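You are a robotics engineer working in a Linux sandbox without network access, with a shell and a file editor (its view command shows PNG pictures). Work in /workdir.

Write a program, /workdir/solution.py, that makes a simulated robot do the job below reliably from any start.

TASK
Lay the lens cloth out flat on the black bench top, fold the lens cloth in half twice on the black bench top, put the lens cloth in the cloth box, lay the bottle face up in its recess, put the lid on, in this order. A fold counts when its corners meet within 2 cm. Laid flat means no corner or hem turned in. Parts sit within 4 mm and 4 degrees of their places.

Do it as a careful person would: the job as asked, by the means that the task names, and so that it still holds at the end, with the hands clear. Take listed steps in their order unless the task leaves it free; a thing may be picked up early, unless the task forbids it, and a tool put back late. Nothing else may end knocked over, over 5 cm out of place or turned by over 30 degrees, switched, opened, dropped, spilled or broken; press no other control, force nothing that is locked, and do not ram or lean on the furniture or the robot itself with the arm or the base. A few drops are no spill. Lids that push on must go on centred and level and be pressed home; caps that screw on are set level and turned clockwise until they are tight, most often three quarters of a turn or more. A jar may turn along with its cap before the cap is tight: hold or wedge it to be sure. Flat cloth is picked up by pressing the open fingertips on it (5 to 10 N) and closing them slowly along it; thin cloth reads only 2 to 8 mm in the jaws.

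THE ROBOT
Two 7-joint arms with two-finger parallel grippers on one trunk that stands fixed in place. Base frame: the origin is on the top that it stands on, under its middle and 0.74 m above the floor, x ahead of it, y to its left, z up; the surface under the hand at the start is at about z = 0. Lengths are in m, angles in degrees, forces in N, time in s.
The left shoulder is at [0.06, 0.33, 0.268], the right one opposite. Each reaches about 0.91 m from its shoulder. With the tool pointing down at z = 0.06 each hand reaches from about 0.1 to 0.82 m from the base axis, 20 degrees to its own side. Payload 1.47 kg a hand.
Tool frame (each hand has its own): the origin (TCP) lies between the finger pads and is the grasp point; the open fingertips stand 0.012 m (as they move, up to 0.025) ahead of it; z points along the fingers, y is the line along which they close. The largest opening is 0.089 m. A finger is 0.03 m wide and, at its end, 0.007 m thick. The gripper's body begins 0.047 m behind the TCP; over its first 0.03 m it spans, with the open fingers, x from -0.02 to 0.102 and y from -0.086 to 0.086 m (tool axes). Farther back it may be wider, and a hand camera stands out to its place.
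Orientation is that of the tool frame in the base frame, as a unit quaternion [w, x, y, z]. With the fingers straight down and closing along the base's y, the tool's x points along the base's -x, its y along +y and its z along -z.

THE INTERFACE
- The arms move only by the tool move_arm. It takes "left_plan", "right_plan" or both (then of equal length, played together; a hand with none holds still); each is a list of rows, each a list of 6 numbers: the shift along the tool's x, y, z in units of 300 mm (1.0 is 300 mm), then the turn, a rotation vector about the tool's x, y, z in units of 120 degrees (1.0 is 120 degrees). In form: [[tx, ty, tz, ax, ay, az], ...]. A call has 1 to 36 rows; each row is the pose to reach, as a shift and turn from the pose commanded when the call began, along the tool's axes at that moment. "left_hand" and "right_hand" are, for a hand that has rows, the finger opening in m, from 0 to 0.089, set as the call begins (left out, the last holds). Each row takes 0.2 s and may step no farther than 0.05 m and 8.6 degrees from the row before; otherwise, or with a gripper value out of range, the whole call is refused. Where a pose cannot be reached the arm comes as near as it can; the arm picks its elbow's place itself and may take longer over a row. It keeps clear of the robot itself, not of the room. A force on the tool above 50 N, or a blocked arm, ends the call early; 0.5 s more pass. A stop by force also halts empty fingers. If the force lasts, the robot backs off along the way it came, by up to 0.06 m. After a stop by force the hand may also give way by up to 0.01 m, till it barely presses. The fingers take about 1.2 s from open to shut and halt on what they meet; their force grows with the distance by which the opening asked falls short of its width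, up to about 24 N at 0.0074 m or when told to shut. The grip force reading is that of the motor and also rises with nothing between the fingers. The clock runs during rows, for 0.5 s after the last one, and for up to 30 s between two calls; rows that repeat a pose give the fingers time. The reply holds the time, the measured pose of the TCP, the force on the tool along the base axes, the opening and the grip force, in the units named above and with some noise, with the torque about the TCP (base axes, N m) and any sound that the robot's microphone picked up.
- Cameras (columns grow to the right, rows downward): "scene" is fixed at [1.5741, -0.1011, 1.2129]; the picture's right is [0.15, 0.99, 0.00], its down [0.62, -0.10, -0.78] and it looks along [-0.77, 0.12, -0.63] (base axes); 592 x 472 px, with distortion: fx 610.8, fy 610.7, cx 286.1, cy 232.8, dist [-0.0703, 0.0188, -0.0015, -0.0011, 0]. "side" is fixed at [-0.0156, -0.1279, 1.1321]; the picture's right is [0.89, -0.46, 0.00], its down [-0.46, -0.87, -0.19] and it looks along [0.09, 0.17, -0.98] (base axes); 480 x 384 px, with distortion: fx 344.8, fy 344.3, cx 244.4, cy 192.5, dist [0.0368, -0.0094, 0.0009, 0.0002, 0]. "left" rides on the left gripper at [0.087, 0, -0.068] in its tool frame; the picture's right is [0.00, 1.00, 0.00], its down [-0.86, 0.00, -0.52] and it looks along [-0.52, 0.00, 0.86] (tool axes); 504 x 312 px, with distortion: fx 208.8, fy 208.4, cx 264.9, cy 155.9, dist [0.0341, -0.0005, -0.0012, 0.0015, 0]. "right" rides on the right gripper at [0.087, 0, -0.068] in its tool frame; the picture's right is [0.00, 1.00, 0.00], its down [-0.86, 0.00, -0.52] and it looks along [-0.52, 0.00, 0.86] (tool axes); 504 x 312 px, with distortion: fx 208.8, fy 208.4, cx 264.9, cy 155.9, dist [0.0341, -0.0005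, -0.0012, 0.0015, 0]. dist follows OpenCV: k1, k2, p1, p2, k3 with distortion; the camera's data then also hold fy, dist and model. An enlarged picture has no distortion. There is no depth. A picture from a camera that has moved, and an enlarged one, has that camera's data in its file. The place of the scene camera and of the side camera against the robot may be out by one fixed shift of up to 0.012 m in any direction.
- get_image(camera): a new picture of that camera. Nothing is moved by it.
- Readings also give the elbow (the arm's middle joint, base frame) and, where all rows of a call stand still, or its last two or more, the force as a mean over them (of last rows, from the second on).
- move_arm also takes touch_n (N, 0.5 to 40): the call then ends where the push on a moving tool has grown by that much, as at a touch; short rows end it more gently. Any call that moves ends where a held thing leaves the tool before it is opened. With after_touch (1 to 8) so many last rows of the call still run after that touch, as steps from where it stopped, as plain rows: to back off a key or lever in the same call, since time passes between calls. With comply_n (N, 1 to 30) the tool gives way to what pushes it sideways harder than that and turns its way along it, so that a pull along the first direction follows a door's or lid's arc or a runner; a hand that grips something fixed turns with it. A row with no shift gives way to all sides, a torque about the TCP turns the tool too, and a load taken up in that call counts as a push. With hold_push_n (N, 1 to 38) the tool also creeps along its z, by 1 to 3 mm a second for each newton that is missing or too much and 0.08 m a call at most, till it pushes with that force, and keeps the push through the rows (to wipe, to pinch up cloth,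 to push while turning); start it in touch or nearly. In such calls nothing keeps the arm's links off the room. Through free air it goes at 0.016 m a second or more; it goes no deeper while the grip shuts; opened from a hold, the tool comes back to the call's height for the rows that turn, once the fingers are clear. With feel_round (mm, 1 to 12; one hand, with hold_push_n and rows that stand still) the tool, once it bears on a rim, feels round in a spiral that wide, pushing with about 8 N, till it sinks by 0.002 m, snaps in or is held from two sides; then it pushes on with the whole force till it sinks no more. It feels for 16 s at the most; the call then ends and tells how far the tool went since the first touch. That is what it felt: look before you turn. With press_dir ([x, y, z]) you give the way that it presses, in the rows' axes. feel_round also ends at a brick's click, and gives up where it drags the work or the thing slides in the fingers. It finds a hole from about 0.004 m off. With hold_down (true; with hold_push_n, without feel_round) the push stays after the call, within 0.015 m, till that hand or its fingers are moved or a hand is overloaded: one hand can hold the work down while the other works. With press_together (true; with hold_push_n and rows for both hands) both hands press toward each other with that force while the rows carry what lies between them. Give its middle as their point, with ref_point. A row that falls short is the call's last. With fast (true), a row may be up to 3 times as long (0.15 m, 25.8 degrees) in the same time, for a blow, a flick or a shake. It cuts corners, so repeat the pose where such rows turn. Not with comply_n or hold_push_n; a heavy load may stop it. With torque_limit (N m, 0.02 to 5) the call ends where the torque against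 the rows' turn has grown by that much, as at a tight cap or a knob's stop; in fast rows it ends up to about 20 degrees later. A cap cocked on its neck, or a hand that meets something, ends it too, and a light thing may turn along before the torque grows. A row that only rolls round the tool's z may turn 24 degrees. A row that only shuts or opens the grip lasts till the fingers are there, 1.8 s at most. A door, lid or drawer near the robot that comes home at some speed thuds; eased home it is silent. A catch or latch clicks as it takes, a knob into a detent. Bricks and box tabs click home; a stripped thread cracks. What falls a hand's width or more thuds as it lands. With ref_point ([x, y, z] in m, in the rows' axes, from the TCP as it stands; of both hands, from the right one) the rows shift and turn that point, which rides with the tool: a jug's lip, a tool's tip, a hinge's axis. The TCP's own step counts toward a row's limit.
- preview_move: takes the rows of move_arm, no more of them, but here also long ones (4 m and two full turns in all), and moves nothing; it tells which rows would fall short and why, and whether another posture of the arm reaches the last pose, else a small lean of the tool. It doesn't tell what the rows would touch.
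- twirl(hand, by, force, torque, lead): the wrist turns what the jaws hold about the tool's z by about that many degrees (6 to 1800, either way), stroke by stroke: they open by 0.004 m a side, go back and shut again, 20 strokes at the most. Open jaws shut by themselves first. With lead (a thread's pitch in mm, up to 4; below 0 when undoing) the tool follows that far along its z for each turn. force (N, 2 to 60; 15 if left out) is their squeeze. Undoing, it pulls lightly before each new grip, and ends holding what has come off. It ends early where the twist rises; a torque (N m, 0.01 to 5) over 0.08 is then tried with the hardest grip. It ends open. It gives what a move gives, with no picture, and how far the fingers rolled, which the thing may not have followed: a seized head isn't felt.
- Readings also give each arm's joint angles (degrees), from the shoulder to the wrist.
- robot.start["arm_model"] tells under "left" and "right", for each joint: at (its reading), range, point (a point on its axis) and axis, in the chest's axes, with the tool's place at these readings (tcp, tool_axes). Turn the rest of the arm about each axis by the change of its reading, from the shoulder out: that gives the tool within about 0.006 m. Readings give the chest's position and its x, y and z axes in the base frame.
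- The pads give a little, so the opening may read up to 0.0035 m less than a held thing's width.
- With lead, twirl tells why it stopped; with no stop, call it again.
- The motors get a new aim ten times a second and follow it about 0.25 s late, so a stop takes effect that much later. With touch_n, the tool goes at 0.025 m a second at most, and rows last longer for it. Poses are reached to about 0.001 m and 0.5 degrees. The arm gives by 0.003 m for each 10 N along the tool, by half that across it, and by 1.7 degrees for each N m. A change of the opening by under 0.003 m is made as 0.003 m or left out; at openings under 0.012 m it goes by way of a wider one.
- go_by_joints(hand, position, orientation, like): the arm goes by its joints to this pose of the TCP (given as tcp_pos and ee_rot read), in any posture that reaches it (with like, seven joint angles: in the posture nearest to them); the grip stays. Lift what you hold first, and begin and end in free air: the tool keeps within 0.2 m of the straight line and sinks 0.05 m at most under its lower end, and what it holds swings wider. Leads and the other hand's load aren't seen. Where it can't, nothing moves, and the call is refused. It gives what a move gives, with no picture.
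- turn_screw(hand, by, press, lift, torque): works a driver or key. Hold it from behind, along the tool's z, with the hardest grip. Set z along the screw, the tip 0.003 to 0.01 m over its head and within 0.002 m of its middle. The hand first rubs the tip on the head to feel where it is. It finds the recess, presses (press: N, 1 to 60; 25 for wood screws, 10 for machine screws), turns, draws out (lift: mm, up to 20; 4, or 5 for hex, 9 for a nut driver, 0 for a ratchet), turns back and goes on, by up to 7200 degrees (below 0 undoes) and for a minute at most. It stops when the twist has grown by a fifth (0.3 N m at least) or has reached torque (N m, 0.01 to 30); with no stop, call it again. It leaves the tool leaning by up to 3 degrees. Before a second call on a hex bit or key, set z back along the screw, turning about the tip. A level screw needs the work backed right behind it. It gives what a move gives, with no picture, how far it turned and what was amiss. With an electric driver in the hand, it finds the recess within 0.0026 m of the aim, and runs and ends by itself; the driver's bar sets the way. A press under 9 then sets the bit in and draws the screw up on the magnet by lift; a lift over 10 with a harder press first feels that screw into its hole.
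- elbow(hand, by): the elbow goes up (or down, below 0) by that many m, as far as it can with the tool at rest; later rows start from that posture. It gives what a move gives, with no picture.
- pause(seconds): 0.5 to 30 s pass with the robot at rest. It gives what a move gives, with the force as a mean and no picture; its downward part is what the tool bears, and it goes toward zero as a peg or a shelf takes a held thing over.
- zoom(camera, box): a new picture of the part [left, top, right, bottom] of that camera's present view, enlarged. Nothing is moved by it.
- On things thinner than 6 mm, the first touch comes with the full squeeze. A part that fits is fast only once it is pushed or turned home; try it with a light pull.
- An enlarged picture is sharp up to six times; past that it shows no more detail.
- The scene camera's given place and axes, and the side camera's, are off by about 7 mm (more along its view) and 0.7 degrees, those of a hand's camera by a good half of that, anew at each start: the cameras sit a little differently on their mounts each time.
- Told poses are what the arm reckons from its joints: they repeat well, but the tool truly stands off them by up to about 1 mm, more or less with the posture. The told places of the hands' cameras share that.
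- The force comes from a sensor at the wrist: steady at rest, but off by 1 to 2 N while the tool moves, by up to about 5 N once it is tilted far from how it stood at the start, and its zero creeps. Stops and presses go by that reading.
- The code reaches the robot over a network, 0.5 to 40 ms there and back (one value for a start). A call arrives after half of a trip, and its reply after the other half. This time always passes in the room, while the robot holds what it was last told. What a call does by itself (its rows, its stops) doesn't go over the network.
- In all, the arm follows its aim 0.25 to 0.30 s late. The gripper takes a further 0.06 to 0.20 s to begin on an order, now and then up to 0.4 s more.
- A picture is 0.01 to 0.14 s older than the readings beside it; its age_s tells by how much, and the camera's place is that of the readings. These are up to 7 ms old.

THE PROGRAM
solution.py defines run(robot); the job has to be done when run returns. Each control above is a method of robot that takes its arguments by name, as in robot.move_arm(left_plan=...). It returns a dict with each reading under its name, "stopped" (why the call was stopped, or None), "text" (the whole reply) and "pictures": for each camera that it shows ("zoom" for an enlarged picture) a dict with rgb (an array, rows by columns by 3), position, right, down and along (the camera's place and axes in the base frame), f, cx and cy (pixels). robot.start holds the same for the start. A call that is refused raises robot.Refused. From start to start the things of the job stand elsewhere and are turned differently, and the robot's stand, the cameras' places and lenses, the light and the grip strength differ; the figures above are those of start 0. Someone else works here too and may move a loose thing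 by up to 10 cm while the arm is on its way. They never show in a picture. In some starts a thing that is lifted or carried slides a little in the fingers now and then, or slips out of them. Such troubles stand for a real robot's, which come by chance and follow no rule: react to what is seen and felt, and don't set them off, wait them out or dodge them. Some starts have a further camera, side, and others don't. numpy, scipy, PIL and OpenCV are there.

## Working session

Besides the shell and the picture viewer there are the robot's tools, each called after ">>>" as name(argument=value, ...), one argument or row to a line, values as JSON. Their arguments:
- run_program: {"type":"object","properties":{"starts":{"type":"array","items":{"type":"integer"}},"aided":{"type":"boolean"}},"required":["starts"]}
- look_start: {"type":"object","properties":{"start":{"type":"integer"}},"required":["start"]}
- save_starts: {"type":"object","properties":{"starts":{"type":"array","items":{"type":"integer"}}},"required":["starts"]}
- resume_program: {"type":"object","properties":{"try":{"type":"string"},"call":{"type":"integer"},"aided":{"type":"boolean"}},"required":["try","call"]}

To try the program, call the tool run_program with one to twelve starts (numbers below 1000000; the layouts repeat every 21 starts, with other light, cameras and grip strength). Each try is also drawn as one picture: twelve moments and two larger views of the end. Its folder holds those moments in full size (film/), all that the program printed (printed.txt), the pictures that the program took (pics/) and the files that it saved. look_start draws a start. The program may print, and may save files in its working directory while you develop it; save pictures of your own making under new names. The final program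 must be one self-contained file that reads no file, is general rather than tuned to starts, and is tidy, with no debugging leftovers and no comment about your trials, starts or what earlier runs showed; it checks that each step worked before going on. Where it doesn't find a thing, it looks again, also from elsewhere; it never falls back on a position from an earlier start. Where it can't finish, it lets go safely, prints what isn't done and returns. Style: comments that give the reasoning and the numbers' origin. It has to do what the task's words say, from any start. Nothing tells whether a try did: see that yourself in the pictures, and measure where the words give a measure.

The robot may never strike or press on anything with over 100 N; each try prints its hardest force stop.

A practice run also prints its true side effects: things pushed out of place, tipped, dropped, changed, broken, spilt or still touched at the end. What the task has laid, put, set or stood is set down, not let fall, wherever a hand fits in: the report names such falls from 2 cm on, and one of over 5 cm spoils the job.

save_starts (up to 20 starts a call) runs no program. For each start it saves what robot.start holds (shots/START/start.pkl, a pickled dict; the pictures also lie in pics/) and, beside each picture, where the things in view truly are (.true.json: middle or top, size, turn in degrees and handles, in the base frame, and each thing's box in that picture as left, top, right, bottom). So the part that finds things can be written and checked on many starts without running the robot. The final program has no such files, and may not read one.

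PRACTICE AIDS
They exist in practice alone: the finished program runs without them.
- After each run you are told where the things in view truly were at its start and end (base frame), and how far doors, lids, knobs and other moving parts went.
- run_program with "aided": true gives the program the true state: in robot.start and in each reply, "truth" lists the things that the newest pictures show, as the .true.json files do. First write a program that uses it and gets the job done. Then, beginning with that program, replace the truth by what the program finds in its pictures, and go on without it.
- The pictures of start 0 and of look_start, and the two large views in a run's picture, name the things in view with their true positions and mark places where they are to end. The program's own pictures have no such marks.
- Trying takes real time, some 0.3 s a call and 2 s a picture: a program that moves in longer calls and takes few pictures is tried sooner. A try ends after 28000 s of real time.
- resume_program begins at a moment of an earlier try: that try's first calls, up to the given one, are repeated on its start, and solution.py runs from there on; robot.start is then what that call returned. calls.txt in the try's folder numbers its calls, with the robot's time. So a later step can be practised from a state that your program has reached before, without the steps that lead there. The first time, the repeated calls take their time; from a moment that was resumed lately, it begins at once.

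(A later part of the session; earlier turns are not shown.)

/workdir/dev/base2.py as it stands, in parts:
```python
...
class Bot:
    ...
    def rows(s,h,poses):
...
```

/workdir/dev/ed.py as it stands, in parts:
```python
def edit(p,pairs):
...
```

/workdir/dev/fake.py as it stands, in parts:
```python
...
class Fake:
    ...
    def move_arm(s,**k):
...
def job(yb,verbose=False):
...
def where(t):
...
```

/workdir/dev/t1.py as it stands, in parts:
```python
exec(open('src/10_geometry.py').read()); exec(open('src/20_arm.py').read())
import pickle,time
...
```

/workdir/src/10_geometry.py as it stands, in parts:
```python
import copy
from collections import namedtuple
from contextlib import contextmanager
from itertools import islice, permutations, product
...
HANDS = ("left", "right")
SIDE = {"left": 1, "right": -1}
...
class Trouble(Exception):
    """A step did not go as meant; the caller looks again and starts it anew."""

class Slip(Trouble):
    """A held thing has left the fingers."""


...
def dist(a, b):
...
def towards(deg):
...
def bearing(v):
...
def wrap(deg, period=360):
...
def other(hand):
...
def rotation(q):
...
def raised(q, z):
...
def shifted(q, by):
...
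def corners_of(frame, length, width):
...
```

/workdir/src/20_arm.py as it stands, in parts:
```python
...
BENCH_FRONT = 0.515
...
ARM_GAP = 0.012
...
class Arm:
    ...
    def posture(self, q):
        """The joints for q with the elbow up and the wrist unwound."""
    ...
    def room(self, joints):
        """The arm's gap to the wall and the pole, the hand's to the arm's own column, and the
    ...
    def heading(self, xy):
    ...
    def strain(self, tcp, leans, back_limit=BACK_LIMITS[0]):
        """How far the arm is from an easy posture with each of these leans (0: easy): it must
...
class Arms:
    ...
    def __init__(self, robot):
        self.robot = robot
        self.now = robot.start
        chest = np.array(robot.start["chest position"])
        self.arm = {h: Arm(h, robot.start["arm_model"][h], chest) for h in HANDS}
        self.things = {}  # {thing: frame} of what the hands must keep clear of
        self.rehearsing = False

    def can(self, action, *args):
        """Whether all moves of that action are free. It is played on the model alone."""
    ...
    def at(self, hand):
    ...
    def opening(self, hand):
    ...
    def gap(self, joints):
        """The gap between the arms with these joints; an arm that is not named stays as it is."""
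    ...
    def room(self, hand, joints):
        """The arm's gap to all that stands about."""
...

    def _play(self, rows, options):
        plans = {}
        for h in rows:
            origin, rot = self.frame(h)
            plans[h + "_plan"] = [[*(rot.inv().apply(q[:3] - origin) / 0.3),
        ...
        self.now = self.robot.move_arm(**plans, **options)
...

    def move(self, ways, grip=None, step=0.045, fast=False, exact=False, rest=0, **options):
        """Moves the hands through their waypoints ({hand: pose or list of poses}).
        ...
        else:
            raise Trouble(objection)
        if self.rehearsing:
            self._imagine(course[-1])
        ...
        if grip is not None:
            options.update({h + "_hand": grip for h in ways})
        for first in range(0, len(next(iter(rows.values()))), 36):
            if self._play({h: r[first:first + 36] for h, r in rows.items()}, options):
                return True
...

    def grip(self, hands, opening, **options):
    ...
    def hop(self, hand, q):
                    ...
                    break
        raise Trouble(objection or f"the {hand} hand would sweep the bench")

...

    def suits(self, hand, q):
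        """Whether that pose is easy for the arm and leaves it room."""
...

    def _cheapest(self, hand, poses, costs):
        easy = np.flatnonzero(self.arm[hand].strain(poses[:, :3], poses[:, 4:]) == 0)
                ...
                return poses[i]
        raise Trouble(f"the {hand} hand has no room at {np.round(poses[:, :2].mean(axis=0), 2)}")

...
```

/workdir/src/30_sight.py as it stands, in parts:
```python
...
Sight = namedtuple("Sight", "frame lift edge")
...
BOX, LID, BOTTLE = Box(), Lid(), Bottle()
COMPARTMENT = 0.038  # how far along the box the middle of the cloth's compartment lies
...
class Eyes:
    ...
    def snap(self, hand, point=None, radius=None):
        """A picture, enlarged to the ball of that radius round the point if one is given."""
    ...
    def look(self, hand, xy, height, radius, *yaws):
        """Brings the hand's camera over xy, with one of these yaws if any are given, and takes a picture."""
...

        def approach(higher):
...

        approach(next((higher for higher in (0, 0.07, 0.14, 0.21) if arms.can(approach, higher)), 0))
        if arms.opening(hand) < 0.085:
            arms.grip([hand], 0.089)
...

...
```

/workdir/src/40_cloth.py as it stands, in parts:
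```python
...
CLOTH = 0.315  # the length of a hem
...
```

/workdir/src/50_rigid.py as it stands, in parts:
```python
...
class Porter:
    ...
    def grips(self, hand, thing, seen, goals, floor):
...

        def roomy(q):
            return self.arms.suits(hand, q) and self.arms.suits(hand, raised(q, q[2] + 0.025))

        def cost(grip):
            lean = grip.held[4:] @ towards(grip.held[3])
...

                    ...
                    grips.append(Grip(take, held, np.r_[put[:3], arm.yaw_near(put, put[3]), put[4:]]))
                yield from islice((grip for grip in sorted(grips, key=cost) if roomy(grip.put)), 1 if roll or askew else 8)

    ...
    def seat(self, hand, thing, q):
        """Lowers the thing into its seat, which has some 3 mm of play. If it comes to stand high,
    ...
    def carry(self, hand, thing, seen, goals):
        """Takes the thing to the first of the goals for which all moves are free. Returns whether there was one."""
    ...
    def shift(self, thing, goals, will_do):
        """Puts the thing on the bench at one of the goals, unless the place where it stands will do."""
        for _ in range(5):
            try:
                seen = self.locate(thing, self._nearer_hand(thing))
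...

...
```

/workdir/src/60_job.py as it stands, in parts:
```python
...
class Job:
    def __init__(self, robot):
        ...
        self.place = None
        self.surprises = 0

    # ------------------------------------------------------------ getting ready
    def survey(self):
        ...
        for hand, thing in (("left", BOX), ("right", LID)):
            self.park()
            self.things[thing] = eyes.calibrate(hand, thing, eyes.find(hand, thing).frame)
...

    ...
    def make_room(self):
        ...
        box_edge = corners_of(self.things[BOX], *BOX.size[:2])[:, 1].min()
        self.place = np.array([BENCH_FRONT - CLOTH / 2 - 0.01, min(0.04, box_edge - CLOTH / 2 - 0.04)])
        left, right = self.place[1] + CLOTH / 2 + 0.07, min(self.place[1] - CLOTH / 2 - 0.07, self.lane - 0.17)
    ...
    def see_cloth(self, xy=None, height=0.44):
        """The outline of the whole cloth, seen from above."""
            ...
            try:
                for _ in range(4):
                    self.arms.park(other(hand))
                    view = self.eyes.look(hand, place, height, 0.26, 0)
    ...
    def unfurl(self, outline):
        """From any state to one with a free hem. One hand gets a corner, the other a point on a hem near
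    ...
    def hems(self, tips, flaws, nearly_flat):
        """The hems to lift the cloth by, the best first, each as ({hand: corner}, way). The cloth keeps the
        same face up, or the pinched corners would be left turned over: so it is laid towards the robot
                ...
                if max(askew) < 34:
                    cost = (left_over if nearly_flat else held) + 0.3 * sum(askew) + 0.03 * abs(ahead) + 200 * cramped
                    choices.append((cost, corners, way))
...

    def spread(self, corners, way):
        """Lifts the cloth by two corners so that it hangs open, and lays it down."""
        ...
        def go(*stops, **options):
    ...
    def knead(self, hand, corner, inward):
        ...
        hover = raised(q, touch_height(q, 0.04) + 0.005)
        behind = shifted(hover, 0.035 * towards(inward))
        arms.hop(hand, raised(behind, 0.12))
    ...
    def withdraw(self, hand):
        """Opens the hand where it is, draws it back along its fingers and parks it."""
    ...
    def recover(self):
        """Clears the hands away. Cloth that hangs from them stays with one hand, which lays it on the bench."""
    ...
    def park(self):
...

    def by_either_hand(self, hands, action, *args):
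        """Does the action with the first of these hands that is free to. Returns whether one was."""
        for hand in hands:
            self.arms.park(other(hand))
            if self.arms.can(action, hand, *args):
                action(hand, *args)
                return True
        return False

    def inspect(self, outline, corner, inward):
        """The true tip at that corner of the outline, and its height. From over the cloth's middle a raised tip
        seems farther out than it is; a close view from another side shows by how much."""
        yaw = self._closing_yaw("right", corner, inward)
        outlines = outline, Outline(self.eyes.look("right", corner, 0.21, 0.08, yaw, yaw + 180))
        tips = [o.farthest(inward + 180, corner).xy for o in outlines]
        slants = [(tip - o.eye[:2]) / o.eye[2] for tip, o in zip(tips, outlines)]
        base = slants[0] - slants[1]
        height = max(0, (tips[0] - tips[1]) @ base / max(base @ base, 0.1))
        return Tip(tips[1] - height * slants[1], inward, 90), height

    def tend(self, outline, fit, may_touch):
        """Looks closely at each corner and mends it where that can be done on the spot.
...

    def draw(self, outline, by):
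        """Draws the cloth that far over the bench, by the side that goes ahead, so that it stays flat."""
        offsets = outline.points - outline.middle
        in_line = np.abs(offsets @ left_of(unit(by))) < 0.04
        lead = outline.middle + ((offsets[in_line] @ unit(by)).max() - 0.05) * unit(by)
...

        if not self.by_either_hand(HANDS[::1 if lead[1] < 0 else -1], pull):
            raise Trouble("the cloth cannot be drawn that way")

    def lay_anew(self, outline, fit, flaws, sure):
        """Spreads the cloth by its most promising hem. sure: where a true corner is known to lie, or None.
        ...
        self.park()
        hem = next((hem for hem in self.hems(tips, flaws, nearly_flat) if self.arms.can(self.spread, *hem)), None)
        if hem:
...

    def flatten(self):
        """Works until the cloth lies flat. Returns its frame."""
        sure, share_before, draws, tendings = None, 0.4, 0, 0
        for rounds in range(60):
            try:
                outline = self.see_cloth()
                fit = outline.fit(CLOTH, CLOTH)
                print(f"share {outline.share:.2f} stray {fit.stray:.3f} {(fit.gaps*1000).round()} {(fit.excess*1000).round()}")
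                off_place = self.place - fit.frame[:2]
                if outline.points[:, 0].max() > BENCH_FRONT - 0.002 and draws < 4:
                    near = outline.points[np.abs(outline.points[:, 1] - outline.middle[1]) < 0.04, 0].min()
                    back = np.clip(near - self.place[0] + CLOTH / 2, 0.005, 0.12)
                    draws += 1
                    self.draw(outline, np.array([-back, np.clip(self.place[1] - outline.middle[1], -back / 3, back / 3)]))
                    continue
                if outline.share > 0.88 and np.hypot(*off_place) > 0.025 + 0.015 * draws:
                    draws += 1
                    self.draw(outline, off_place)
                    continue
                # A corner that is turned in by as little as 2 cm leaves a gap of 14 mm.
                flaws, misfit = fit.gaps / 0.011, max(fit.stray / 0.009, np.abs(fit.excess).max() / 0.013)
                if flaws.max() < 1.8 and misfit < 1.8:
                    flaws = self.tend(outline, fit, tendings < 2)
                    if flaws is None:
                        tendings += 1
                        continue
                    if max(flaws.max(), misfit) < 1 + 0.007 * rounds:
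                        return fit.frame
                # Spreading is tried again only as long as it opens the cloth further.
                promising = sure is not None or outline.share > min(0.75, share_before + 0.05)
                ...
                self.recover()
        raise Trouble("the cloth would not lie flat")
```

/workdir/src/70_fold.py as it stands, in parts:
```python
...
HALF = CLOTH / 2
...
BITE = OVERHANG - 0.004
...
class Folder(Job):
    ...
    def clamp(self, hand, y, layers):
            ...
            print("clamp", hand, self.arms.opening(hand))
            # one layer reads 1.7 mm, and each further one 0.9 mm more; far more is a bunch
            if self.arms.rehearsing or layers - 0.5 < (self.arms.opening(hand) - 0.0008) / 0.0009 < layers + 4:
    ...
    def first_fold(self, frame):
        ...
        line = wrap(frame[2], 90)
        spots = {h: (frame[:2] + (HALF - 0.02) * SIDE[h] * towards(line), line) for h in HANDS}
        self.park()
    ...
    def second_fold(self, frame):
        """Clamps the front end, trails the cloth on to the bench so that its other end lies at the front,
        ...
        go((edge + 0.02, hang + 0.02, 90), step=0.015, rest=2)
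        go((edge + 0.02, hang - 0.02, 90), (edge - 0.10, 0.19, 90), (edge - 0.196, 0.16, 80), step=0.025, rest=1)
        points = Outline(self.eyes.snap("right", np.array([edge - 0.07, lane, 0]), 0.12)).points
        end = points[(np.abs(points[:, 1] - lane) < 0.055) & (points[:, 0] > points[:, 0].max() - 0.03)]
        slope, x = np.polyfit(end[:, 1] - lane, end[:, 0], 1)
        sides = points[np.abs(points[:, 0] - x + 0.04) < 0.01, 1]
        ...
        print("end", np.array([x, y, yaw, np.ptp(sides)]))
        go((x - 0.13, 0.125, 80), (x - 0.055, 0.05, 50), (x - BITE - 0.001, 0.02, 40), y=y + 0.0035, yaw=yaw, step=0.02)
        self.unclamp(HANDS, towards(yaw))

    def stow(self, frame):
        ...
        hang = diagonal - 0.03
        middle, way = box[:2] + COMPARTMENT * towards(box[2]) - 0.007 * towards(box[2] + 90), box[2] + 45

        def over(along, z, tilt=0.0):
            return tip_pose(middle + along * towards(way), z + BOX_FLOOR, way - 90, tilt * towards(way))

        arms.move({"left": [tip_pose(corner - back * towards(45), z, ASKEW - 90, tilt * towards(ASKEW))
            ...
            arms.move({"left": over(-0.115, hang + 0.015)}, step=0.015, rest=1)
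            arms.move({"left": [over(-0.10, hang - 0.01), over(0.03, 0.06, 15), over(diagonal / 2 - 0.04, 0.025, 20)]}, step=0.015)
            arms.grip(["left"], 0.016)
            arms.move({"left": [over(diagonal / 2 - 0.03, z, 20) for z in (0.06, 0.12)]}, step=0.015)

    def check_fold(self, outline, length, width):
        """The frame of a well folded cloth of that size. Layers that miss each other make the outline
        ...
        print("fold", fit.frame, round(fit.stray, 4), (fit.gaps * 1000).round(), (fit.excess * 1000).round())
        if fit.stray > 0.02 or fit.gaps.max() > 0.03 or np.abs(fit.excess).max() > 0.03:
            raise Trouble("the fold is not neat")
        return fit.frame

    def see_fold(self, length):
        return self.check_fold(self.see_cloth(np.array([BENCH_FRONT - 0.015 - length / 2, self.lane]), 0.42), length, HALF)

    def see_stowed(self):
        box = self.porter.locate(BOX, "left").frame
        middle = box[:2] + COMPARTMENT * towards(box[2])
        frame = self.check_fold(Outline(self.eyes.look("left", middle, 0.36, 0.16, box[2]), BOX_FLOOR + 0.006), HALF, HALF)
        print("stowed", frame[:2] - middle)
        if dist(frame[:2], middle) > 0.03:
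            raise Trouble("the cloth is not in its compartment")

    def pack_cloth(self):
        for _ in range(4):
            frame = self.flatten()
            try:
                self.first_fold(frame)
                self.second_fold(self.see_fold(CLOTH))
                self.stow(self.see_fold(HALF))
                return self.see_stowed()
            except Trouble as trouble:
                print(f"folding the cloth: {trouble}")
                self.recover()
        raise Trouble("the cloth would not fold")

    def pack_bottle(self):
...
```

```bash
cd /workdir && cat dev/t27.py dev/t11.py dev/t37.py dev/ed.py
```

```text
exec(open('/workdir/dev/fake.py').read())
import builtins,time
print=lambda *a:None
rng=np.random.default_rng(int(sys.argv[1]))
for n in range(int(sys.argv[2])):
    s=int(rng.integers(21)); yb,l,b=layout(s); t0=time.time()
    while True:
        c=b+np.r_[rng.uniform(0.06,0.1)*towards(rng.uniform(0,360)),0]
        if apart(c,BOTTLE.size,l,LID.size)>0.01 and outside(np.array([[0,0]]),c,*BOTTLE.size[:2])[0]>0.05 and outside(np.array([[0.06,-0.33]]),c,*BOTTLE.size[:2])[0]>0.08 and c[1]>yb-0.58: break
    J=job(yb); P=J.porter; A=J.arms; J.place[0]=0.3475; J.things[LID]=l; J.things[BOTTLE]=c; P.holds=lambda *a:True
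    goals=P._free_spots(BOTTLE,np.r_[J.place,90.]); res=[]
    for h in ('right','left'):
        try: J.park(); A.hop(h,A.view_pose(h,c[:2],0.24,A.arm[h].heading(c)+np.array([0,-45,45,-90,90]))); res.append('view')
        except Trouble as t: res.append('NOVIEW')
        try: P.carry(h,BOTTLE,Sight(c,0,None),goals[:2]); res.append('ok'); break
        except Trouble as t: res.append('FAIL'); J.things[BOTTLE]=c; P.holds=lambda *a:True
    builtins.print(s,c.round(3),'r %.2f hd %d pole %.2f'%(A.arm['right'].radius(c),A.arm['right'].heading(c),np.hypot(*c[:2])),res,'%.1fs'%(time.time()-t0),flush=True)
exec(open('/workdir/dev/fake.py').read())
class O:
    def __init__(s,v):
        r=corners_of(np.array([0.42,LANE,0]),0.16,0.16); s.points=np.vstack([np.linspace(r[i-1],r[i],100) for i in range(4)])
Outline=O; Job=Folder; Fake.n=0
print=lambda *a:None
import builtins
for yb,dl in product((-0.17,),(0.03,0.02,0.01,0,-0.01)):
    J=job(yb); J.place[0]=0.3475; J.eyes.snap=lambda *a:None; Folder.lane=J.place[1]+dl; LANE=J.lane; J.arms.rehearsing=True
    J.things[LID]=np.array([0.385,min(J.place[1]-0.345,J.lane-0.287),0])
    J.porter.locate=lambda t,h: Sight(J.things[t],0,0)
    for n,f in (('first_fold',np.r_[J.place,0]),('second_fold',np.array([0.345,LANE,0])),('stow',np.array([0.415,LANE,0]))):
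        try: J.park(); getattr(J,n)(f)
        except Trouble as t: builtins.print(yb,dl,n,where(t))
exec(open('/workdir/dev/fake.py').read())
import builtins,time
print=lambda *a:None
for yb in (-0.17,-0.07,0.03,0.18):
    J=Folder(Fake(verbose=False)); J.park(); A=J.arms; J.things[BOX]=np.array([0.305,yb+0.35,0]); J.place=np.array([0.3475,min(0.04,yb+0.245-0.1975)])
    J.things[LID]=np.array([0.385,min(J.place[1]-0.345,J.lane-0.287),0]); A.rehearsing=True
    def tr(f,*a):
        b=A.now
        try: f(*a); r='ok'
        except Trouble as e: r=where(e)
        q=A.at('right'); A.now=b; return r,q
    C=corners_of(np.r_[J.place,0],CLOTH,CLOTH); builtins.print('==',yb)
    for nm,c in zip(('FL','NL','NR','FR'),C):
        inw=bearing(J.place-c); yaw=J._closing_yaw('right',c,inw)
        r,q=tr(lambda: J.eyes.look('right',c,0.21,0.08,yaw,yaw+180)); eye=q[:3]+rotation(q).apply(CAMERA)
        builtins.print(nm,r[:40],((c-eye[:2])/eye[2]).round(2),eye[2].round(2),[(h[0],tr(J.knead,h,c,inw)[0][:14],tr(J.tease,h,Tip(c+0.015*towards(inw),inw,90),0.014)[0][:14]) for h in HANDS])
    tips=[Tip(c,bearing(J.place-c),90) for c in C]
    builtins.print([(w,int(wrap(bearing(c['left'].xy-c['right'].xy)-90)),tr(J.spread,c,w)[0]) for c,w in J.hems(tips,np.zeros(4),True)])
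def edit(p,pairs):
    s=open(p).read()
    for a,b,new in pairs:
        i=s.index(a); j=s.index(b,i) if b else i+len(a)
        s=s[:i]+new+s[j:]
    open(p,'w').write(s)
```

```bash
cd /workdir && cp -r src /tmp/src_062 && python3 - <<'P'
exec(open('dev/ed.py').read())
edit('src/10_geometry.py',[
('from collections import namedtuple',None,'from collections import Counter, namedtuple'),
('from contextlib import contextmanager',None,'from contextlib import contextmanager, suppress'),
('class Slip(Trouble):',None,'''class Barred(Trouble):
    """An arm cannot go that way; it has touched nothing."""


class Slip(Trouble):'''),
])
edit('src/20_arm.py',[
('        self.rehearsing = False\n\n    def can',None,'        self.shut = dict.fromkeys(HANDS, False)\n        self.rehearsing = False\n\n    def can'),
('    def _play(self, rows, options):','    def move(self','''    def _play(self, rows, options, patience=2):
        plans = {}
        for h in rows:
            origin, rot = self.frame(h)
            plans[h + "_plan"] = [[*(rot.inv().apply(q[:3] - origin) / 0.3),
                                   *((rot.inv() * rotation(q)).as_rotvec(degrees=True) / 120)] for q in rows[h]]
        try:
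            self.now = self.robot.move_arm(**plans, **options)
        except self.robot.Refused as refusal:
            raise Barred(str(refusal)) from None
        stopped = self.now["stopped"]
        if stopped and "held thing" in stopped:
            if self.shut["left" if "left hand" in stopped else "right"] or not patience:
                raise Slip(stopped)
            # Open fingers that spring back from the bench are taken for a loss: the move goes on.
            misses = [np.abs(np.array(rows[h]) - self.at(h)) @ [1, 1, 1, .005, .005, .005] for h in rows]
            return self._play({h: r[np.argmin(sum(misses)):] for h, r in rows.items()}, options, patience - 1)
        if stopped and "as much as was asked" not in stopped:
            raise Trouble(stopped)
        if not stopped and "out of reach" in self.now["text"]:
            for h in rows:
                if dist(self.at(h)[:3], rows[h][-1][:3]) > 0.008:
                    raise Barred(f"the {h} hand fell short of its goal")
        return bool(stopped)

'''),
('            raise Trouble(objection)\n',None,'            raise Barred(objection)\n'),
('            options.update({h + "_hand": grip for h in ways})\n',None,'            options.update({h + "_hand": grip for h in ways})\n            self.shut.update(dict.fromkeys(ways, grip == 0))\n'),
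('raise Trouble(objection or f"the {hand} hand would sweep',None,'raise Barred(objection or f"the {hand} hand would sweep'),
('    def suits(self, hand, q):','    def _cheapest','''    def suits(self, hand, q, margin=0.008):
        """Whether that pose is easy for the arm and leaves it room."""
        arm = self.arm[hand]
        if arm.strain(q[:3], q[None, 4:])[0] > 0 or abs(wrap(q[3] - arm.heading(q))) > 150:
            return False
        joints = arm.posture(q)
        return self.room(hand, joints) > margin and self.gap({hand: joints}) > ARM_GAP + margin

'''),
('raise Trouble(f"the {hand} hand has no room at',None,'raise Barred(f"the {hand} hand has no room at'),
])
edit('src/30_sight.py',[
('        approach(next((higher','        if arms.opening(hand) < 0.085','''        for higher in (0, 0.07, 0.14, 0.21):
            with suppress(Barred):  # the controller may object where the model does not
                if arms.can(approach, higher):
                    approach(higher)
                    break
        else:
            approach(0)
'''),
])
edit('src/50_rigid.py',[
('        def roomy(q):','        def cost(grip)','''        def roomy(q, margin=0.008):
            return self.arms.suits(hand, q, margin) and self.arms.suits(hand, raised(q, q[2] + 0.025), margin)

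'''),
('                yield from islice((grip for grip in sorted(grips, key=cost) if roomy(grip.put))','\n','''                # the elbow drifts on the way to the box, which takes a further 8 mm of room
                free = (grip for grip in sorted(grips, key=cost) if roomy(grip.put, 0.016 if floor else 0.008))
                yield from islice(free, 1 if roll or askew else 8)'''),
])
edit('src/60_job.py',[
('        self.surprises = 0\n',None,'        self.surprises = 0\n        self.last_spread = None\n'),
('min(0.04, box_edge',None,'min(0.0, box_edge'),
('                    cost = (left_over if nearly_flat','    def spread','''                    kind = way, round(ahead / 90)
                    cost = (left_over if nearly_flat else held) + 0.3 * sum(askew) + 0.03 * abs(ahead) + 200 * cramped
                    choices.append((cost + 25 * (kind == self.last_spread), corners, kind))  # what has just failed comes late
        return [choice[1:] for choice in sorted(choices, key=lambda choice: choice[0])]

'''),
('each as ({hand: corner}, way). The cloth',None,'each as ({hand: corner}, (way, quarter turns)). The cloth'),
('        behind = shifted(hover, 0.035 * towards(inward))',None,'        behind = shifted(hover, 0.06 * towards(inward))  # clear of a tip that has flipped right over'),
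('    def by_either_hand(','    def inspect(','''    def by_either_hand(self, hands, action, *args):
        """Does the action with the first of these hands that is free to. Returns whether one was."""
        for hand in hands:
            self.arms.park(other(hand))
            if self.arms.can(action, hand, *args):
                try:
                    action(hand, *args)
                    return True
                except Barred:
                    self.withdraw(hand)
        return False

'''),
('        outlines = outline, Outline(self.eyes.look("right"','        tips = [o.farthest','''        try:
            outlines = outline, Outline(self.eyes.look("right", corner, 0.21, 0.08, yaw, yaw + 180))
        except Barred:
            outlines = outline, outline
'''),
('    def tend(self','    def draw(self','''    def tend(self, outline, fit, tries):
        """Looks closely at each corner, and mends the first that needs it and has not been tried thrice. Returns
        None if it has touched one, else the corners' flaws (1 is as much as a fold can bear)."""
        flaws = []
        for corner in fit.corners:
            inward, which = bearing(fit.frame[:2] - corner), tuple(corner > fit.frame[:2])
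            self.arms.park("left")
            tip, height = self.inspect(outline, corner, inward)
            short = (tip.xy - corner) @ towards(inward)
            print("corner", corner, round(short * 1000), round(height * 1000))
            flaws.append(max(short / 0.011, height / 0.012))
            if flaws[-1] > 0.82 and tries[which] < 3:
                tries[which] += 1
                curled = height > 0.0098 or short > 0.02
                mend = (self.knead, corner, inward) if curled else (self.tease, tip, short - 0.001)
                if self.by_either_hand(HANDS[::-1], *mend):
                    return None
        return np.array(flaws)

'''),
('    def lay_anew(self',None,'''    def bring_in(self, outline, fit, tries):
        """Draws the cloth back from the bench's edge or, if it lies open, to its place. Returns whether it did."""
        by = self.place - fit.frame[:2]
        if outline.points[:, 0].max() > BENCH_FRONT - 0.002:
            near = outline.points[np.abs(outline.points[:, 1] - outline.middle[1]) < 0.04, 0].min()
            back = np.clip(near - self.place[0] + CLOTH / 2, 0.012, 0.12)
            by = np.array([-back, np.clip(self.place[1] - outline.middle[1], -back / 3, back / 3)])
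        elif outline.share < 0.88 or np.hypot(*by) < 0.025 + 0.015 * tries["draw"]:
            return False
        tries["draw"] += 1
        return tries["draw"] <= 4 and self.draw(outline, by)

    def lay_anew(self'''),
('        if not self.by_either_hand(HANDS[::1 if lead[1] < 0','    def bring_in','''        return self.by_either_hand(HANDS[::1 if lead[1] < 0 else -1], pull)

'''),
('so that it stays flat."""\n        offsets',None,'so that it stays flat.\n        Returns whether a hand was free to."""\n        offsets'),
('        hem = next((hem for hem in self.hems','    def flatten','''        for corners, kind in self.hems(tips, flaws, nearly_flat):
            if self.arms.can(self.spread, corners, kind[0]):
                print("way", *kind)
                self.last_spread = kind
                self.spread(corners, kind[0])
                return True
        return False

'''),
('    def flatten(self):','        raise Trouble("the cloth would not lie flat")','''    def flatten(self):
        """Works until the cloth lies flat. Returns its frame."""
        sure, share_before, spreads, tries = None, 0.4, 0, Counter()
        for _ in range(90):
            try:
                outline = self.see_cloth()
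                fit = outline.fit(CLOTH, CLOTH)
                print(f"share {outline.share:.2f} stray {fit.stray:.3f} {(fit.gaps*1000).round()} {(fit.excess*1000).round()}")
                if self.bring_in(outline, fit, tries):
                    continue
                # A corner that is turned in by as little as 2 cm leaves a gap of 14 mm.
                flaws = fit.gaps / 0.011
                if fit.gaps.max() < 0.03 and max(fit.stray, *np.abs(fit.excess)) < 0.022:
                    flaws = self.tend(outline, fit, tries)
                    if flaws is None:
                        continue
                    # Each handling leaves creases of its own, so the demand eases a little with time.
                    if max(*flaws, fit.stray / 0.009, *np.abs(fit.excess) / 0.013) < min(1 + 0.04 * spreads, 1.3):
                        return fit.frame
                # Spreading goes on as long as it opens the cloth further, but not for ever.
                spreads += 1
                promising = sure is not None or (outline.share > min(0.75, share_before + 0.05) and spreads % 9 > 0)
                known, sure, share_before, tries = sure, None, outline.share, Counter()
                if not (promising and self.lay_anew(outline, fit, flaws, known)):
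                    sure, self.last_spread = self.unfurl(outline), None
            except Trouble as trouble:
                print(f"laying the cloth flat: {trouble}")
                self.recover()
'''),
])
edit('src/70_fold.py',[
('            # one layer reads 1.7 mm','                return\n','''            # each layer adds some 0.9 mm, give or take half of that; far more is a bunch
            if self.arms.rehearsing or 0.0004 + 0.0007 * layers < self.arms.opening(hand) < 0.008:
'''),
('        spots = {h: (frame[:2] + (HALF - 0.02)','        self.park()','''        middle = frame[:2] + 0.003 * towards(line + 90)  # the half that comes to lie on top gains twice as much
        spots = {h: (middle + (HALF - 0.02) * SIDE[h] * towards(line), line) for h in HANDS}
'''),
('        go((edge + 0.02, hang - 0.02, 90), (edge - 0.10','        slope, x = np.polyfit','''        go((edge + 0.02, hang - 0.02, 90), (edge - 0.10, 0.19, 90), (edge - 0.16, 0.17, 84), step=0.025)
        for back in (0.196, 0.216, 0.236, 0.256):
            go((edge - back, 0.16, 80), step=0.02, rest=1)
            points = Outline(self.eyes.snap("right", np.array([edge - 0.07, lane, 0]), 0.12)).points
            if points[:, 0].max() < edge - 0.002:
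                break
        end = points[(np.abs(points[:, 1] - lane) < 0.055) & (points[:, 0] > points[:, 0].max() - 0.03)]
'''),
('        go((x - 0.13, 0.125, 80)','        self.unclamp','''        # In the box the upper layers will fall back along the diagonal; they get half of that as a head start.
        go((x - 0.13, 0.125, 80), (x - 0.055, 0.05, 50), (x - BITE - 0.002, 0.02, 40), y=y + 0.007, yaw=yaw, step=0.02)
'''),
('        middle, way = box[:2] + COMPARTMENT','\n\n        def over','''        # the clamp is a little off the diagonal, so the trail is too
        middle, way = box[:2] + (COMPARTMENT + 0.007) * towards(box[2]) - 0.009 * towards(box[2] + 90), box[2] + 50'''),
('over(diagonal / 2 - 0.04, 0.025, 20)',None,'over(diagonal / 2 - 0.037, 0.025, 20)'),
('over(diagonal / 2 - 0.03, z, 20)',None,'over(diagonal / 2 - 0.027, z, 20)'),
('        if fit.stray > 0.02 or','            raise Trouble("the fold is not neat")','''        if max(fit.stray, *fit.gaps, *fit.excess) > 0.0135 or fit.excess.min() < -0.02:
'''),
('    def see_fold(self, length):','    def see_stowed','''    def see_fold(self, length):
        """The frame of the cloth, folded to that length, once all of it lies on the bench."""
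        place = np.array([BENCH_FRONT - 0.015 - length / 2, self.lane])
        outline = self.see_cloth(place, 0.42)
        if outline.points[:, 0].max() > BENCH_FRONT + 0.002:
            self.draw(outline, np.array([min(place[0] - length / 2 - outline.points[:, 0].min(), -0.01), 0]))
            outline = self.see_cloth(place, 0.42)
        frame = self.check_fold(outline, length, HALF)
        if abs(wrap(frame[2], 90 if length == HALF else 180)) > 10:
            raise Trouble("the fold does not face the bench's edge")
        return frame

    def from_fold(self, length, step):
        """Checks the fold and does the next step. A mishap at the edge mostly leaves the fold as it was."""
        for _ in range(3):
            frame = self.see_fold(length)
            try:
                return step(frame)
            except Trouble as trouble:
                print(f"taking up the folded cloth: {trouble}")
                self.recover()
        raise Trouble("the folded cloth could not be taken up")

'''),
('        for _ in range(4):\n            frame = self.flatten()',None,'        for _ in range(5):\n            frame = self.flatten()'),
('                self.second_fold(self.see_fold(CLOTH))','                return self.see_stowed()','''                self.from_fold(CLOTH, self.second_fold)
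                self.from_fold(HALF, self.stow)
'''),
])
P
sed -i 's/min(0.04,/min(0.0,/' dev/t37.py dev/fake.py; sed -i 's/for c,w in J.hems(tips,np.zeros(4),True)/for c,(w,_) in J.hems(tips,np.zeros(4),True)/' dev/t37.py
cat > dev/t11.py <<'P'
exec(open('/workdir/dev/fake.py').read())
class O:
    def __init__(s,v):
        r=corners_of(np.array([XE,LANE,0]),0.16,0.16); s.points=np.vstack([np.linspace(r[i-1],r[i],100) for i in range(4)])
Outline=O; Job=Folder; Fake.n=0
print=lambda *a:None
import builtins
for yb,XE in product((-0.17,-0.07,0.03,0.08,0.13,0.18),(0.42,0.44)):
    J=job(yb); J.place[0]=0.3475; J.eyes.snap=lambda *a:None; LANE=J.lane; J.arms.rehearsing=True
    J.things[LID]=np.array([0.385,min(J.place[1]-0.345,J.lane-0.287),0])
    J.porter.locate=lambda t,h: Sight(J.things[t],0,0)
    for n,f in (('first_fold',np.r_[J.place,0]),('second_fold',np.array([0.345,LANE,0])),('stow',np.array([0.415,LANE,0]))):
        try: J.park(); getattr(J,n)(f)
        except Trouble as t: builtins.print(yb,XE,n,where(t))
    if XE==0.42:
      for th,mid in ((BOTTLE,J.place),(LID,J.place-[0,0.02])):
        J.things[th]=f=np.r_[mid,th.seat[1]]; goal=np.array([0.305+th.seat[0],yb+0.35,th.seat[1]]); J.park()
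        builtins.print(yb,th.name,J.porter.carry('left',th,Sight(f,0,None),[goal])); del J.things[th]
P
sed -i "s/arms.now\[hand + \"_grip_force\"\] > 5/arms.now[hand + \"_grip_force\"] > 5/" src/50_rigid.py; (python3 dev/t11.py &  python3 dev/t37.py; wait)
```

```text
== -0.17
FL ok [ 0.06 -0.06] 0.21 [('l', 'ok', 'ok'), ('r', 'ok', 'ok')]
NL ok [-0.06 -0.06] 0.21 [('l', 'ok', 'a leaning hand'), ('r', 'ok', 'a leaning hand')]
NR ok [-0.15 -0.06] 0.21 [('l', 'ok', 'a leaning hand'), ('r', 'a leaning hand', 'a leaning hand')]
FR ok [-0.06 -0.06] 0.21 [('l', 'a leaning hand', 'a leaning hand'), ('r', 'ok', 'ok')]
[(1, 0, 'ok'), (1, 90, 'ok'), (-1, -90, 'ok')]
== -0.07
FL ok [ 0.06 -0.06] 0.21 [('l', 'ok', 'ok'), ('r', 'ok', 'ok')]
NL ok [-0.06 -0.06] 0.21 [('l', 'ok', 'a leaning hand'), ('r', 'ok', 'a leaning hand')]
NR ok [-0.06 -0.04] 0.21 [('l', 'ok', 'ok'), ('r', 'ok', 'the right arm ')]
FR ok [-0.06 -0.06] 0.21 [('l', 'ok', 'ok'), ('r', 'ok', 'ok')]
[(1, 0, 'ok'), (1, 90, 'ok'), (1, -90, 'ok'), (-1, 0, 'ok'), (-1, -90, 'ok'), (-1, 90, 'ok')]
== 0.03
FL ok [ 0.06 -0.06] 0.21 [('l', 'ok', 'ok'), ('r', 'ok', 'ok')]
NL ok [-0.06 -0.06] 0.21 [('l', 'ok', 'ok'), ('r', 'ok', 'ok')]
NR ok [-0.06  0.06] 0.21 [('l', 'ok', 'ok'), ('r', 'ok', 'ok')]
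FR ok [-0.06 -0.06] 0.21 [('l', 'ok', 'ok'), ('r', 'ok', 'ok')]
[(1, 0, 'ok'), (1, 90, 'ok'), (1, -90, 'ok'), (-1, 0, 'ok'), (-1, -90, 'ok'), (-1, 90, 'ok')]
== 0.18
FL ok [ 0.06 -0.06] 0.21 [('l', 'ok', 'ok'), ('r', 'ok', 'ok')]
NL ok [-0.06 -0.06] 0.21 [('l', 'ok', 'ok'), ('r', 'ok', 'ok')]
NR ok [-0.06  0.06] 0.21 [('l', 'ok', 'ok'), ('r', 'ok', 'ok')]
FR ok [-0.06 -0.06] 0.21 [('l', 'ok', 'ok'), ('r', 'ok', 'ok')]
[(1, 0, 'ok'), (1, 90, 'ok'), (1, -90, 'ok'), (-1, 0, 'ok'), (-1, -90, 'ok'), (-1, 90, 'ok')]
-0.17 bottle True
-0.17 lid True
-0.17 0.44 second_fold the right arm has no room that way [('second_fold', 114), ('go', 106), ('move', 283)]
-0.07 bottle True
-0.07 lid True
-0.07 0.44 second_fold the right arm has no room that way [('second_fold', 114), ('go', 106), ('move', 283)]
0.03 bottle True
0.03 lid True
0.03 0.44 second_fold the right arm has no room that way [('second_fold', 114), ('go', 106), ('move', 283)]
0.08 bottle True
0.08 lid True
0.08 0.44 second_fold the right arm has no room that way [('second_fold', 114), ('go', 106), ('move', 283)]
0.13 bottle True
0.13 lid True
0.13 0.44 second_fold the right arm has no room that way [('second_fold', 114), ('go', 106), ('move', 283)]
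0.18 bottle True
0.18 lid True
0.18 0.44 second_fold the right arm has no room that way [('second_fold', 114), ('go', 106), ('move', 283)]
```

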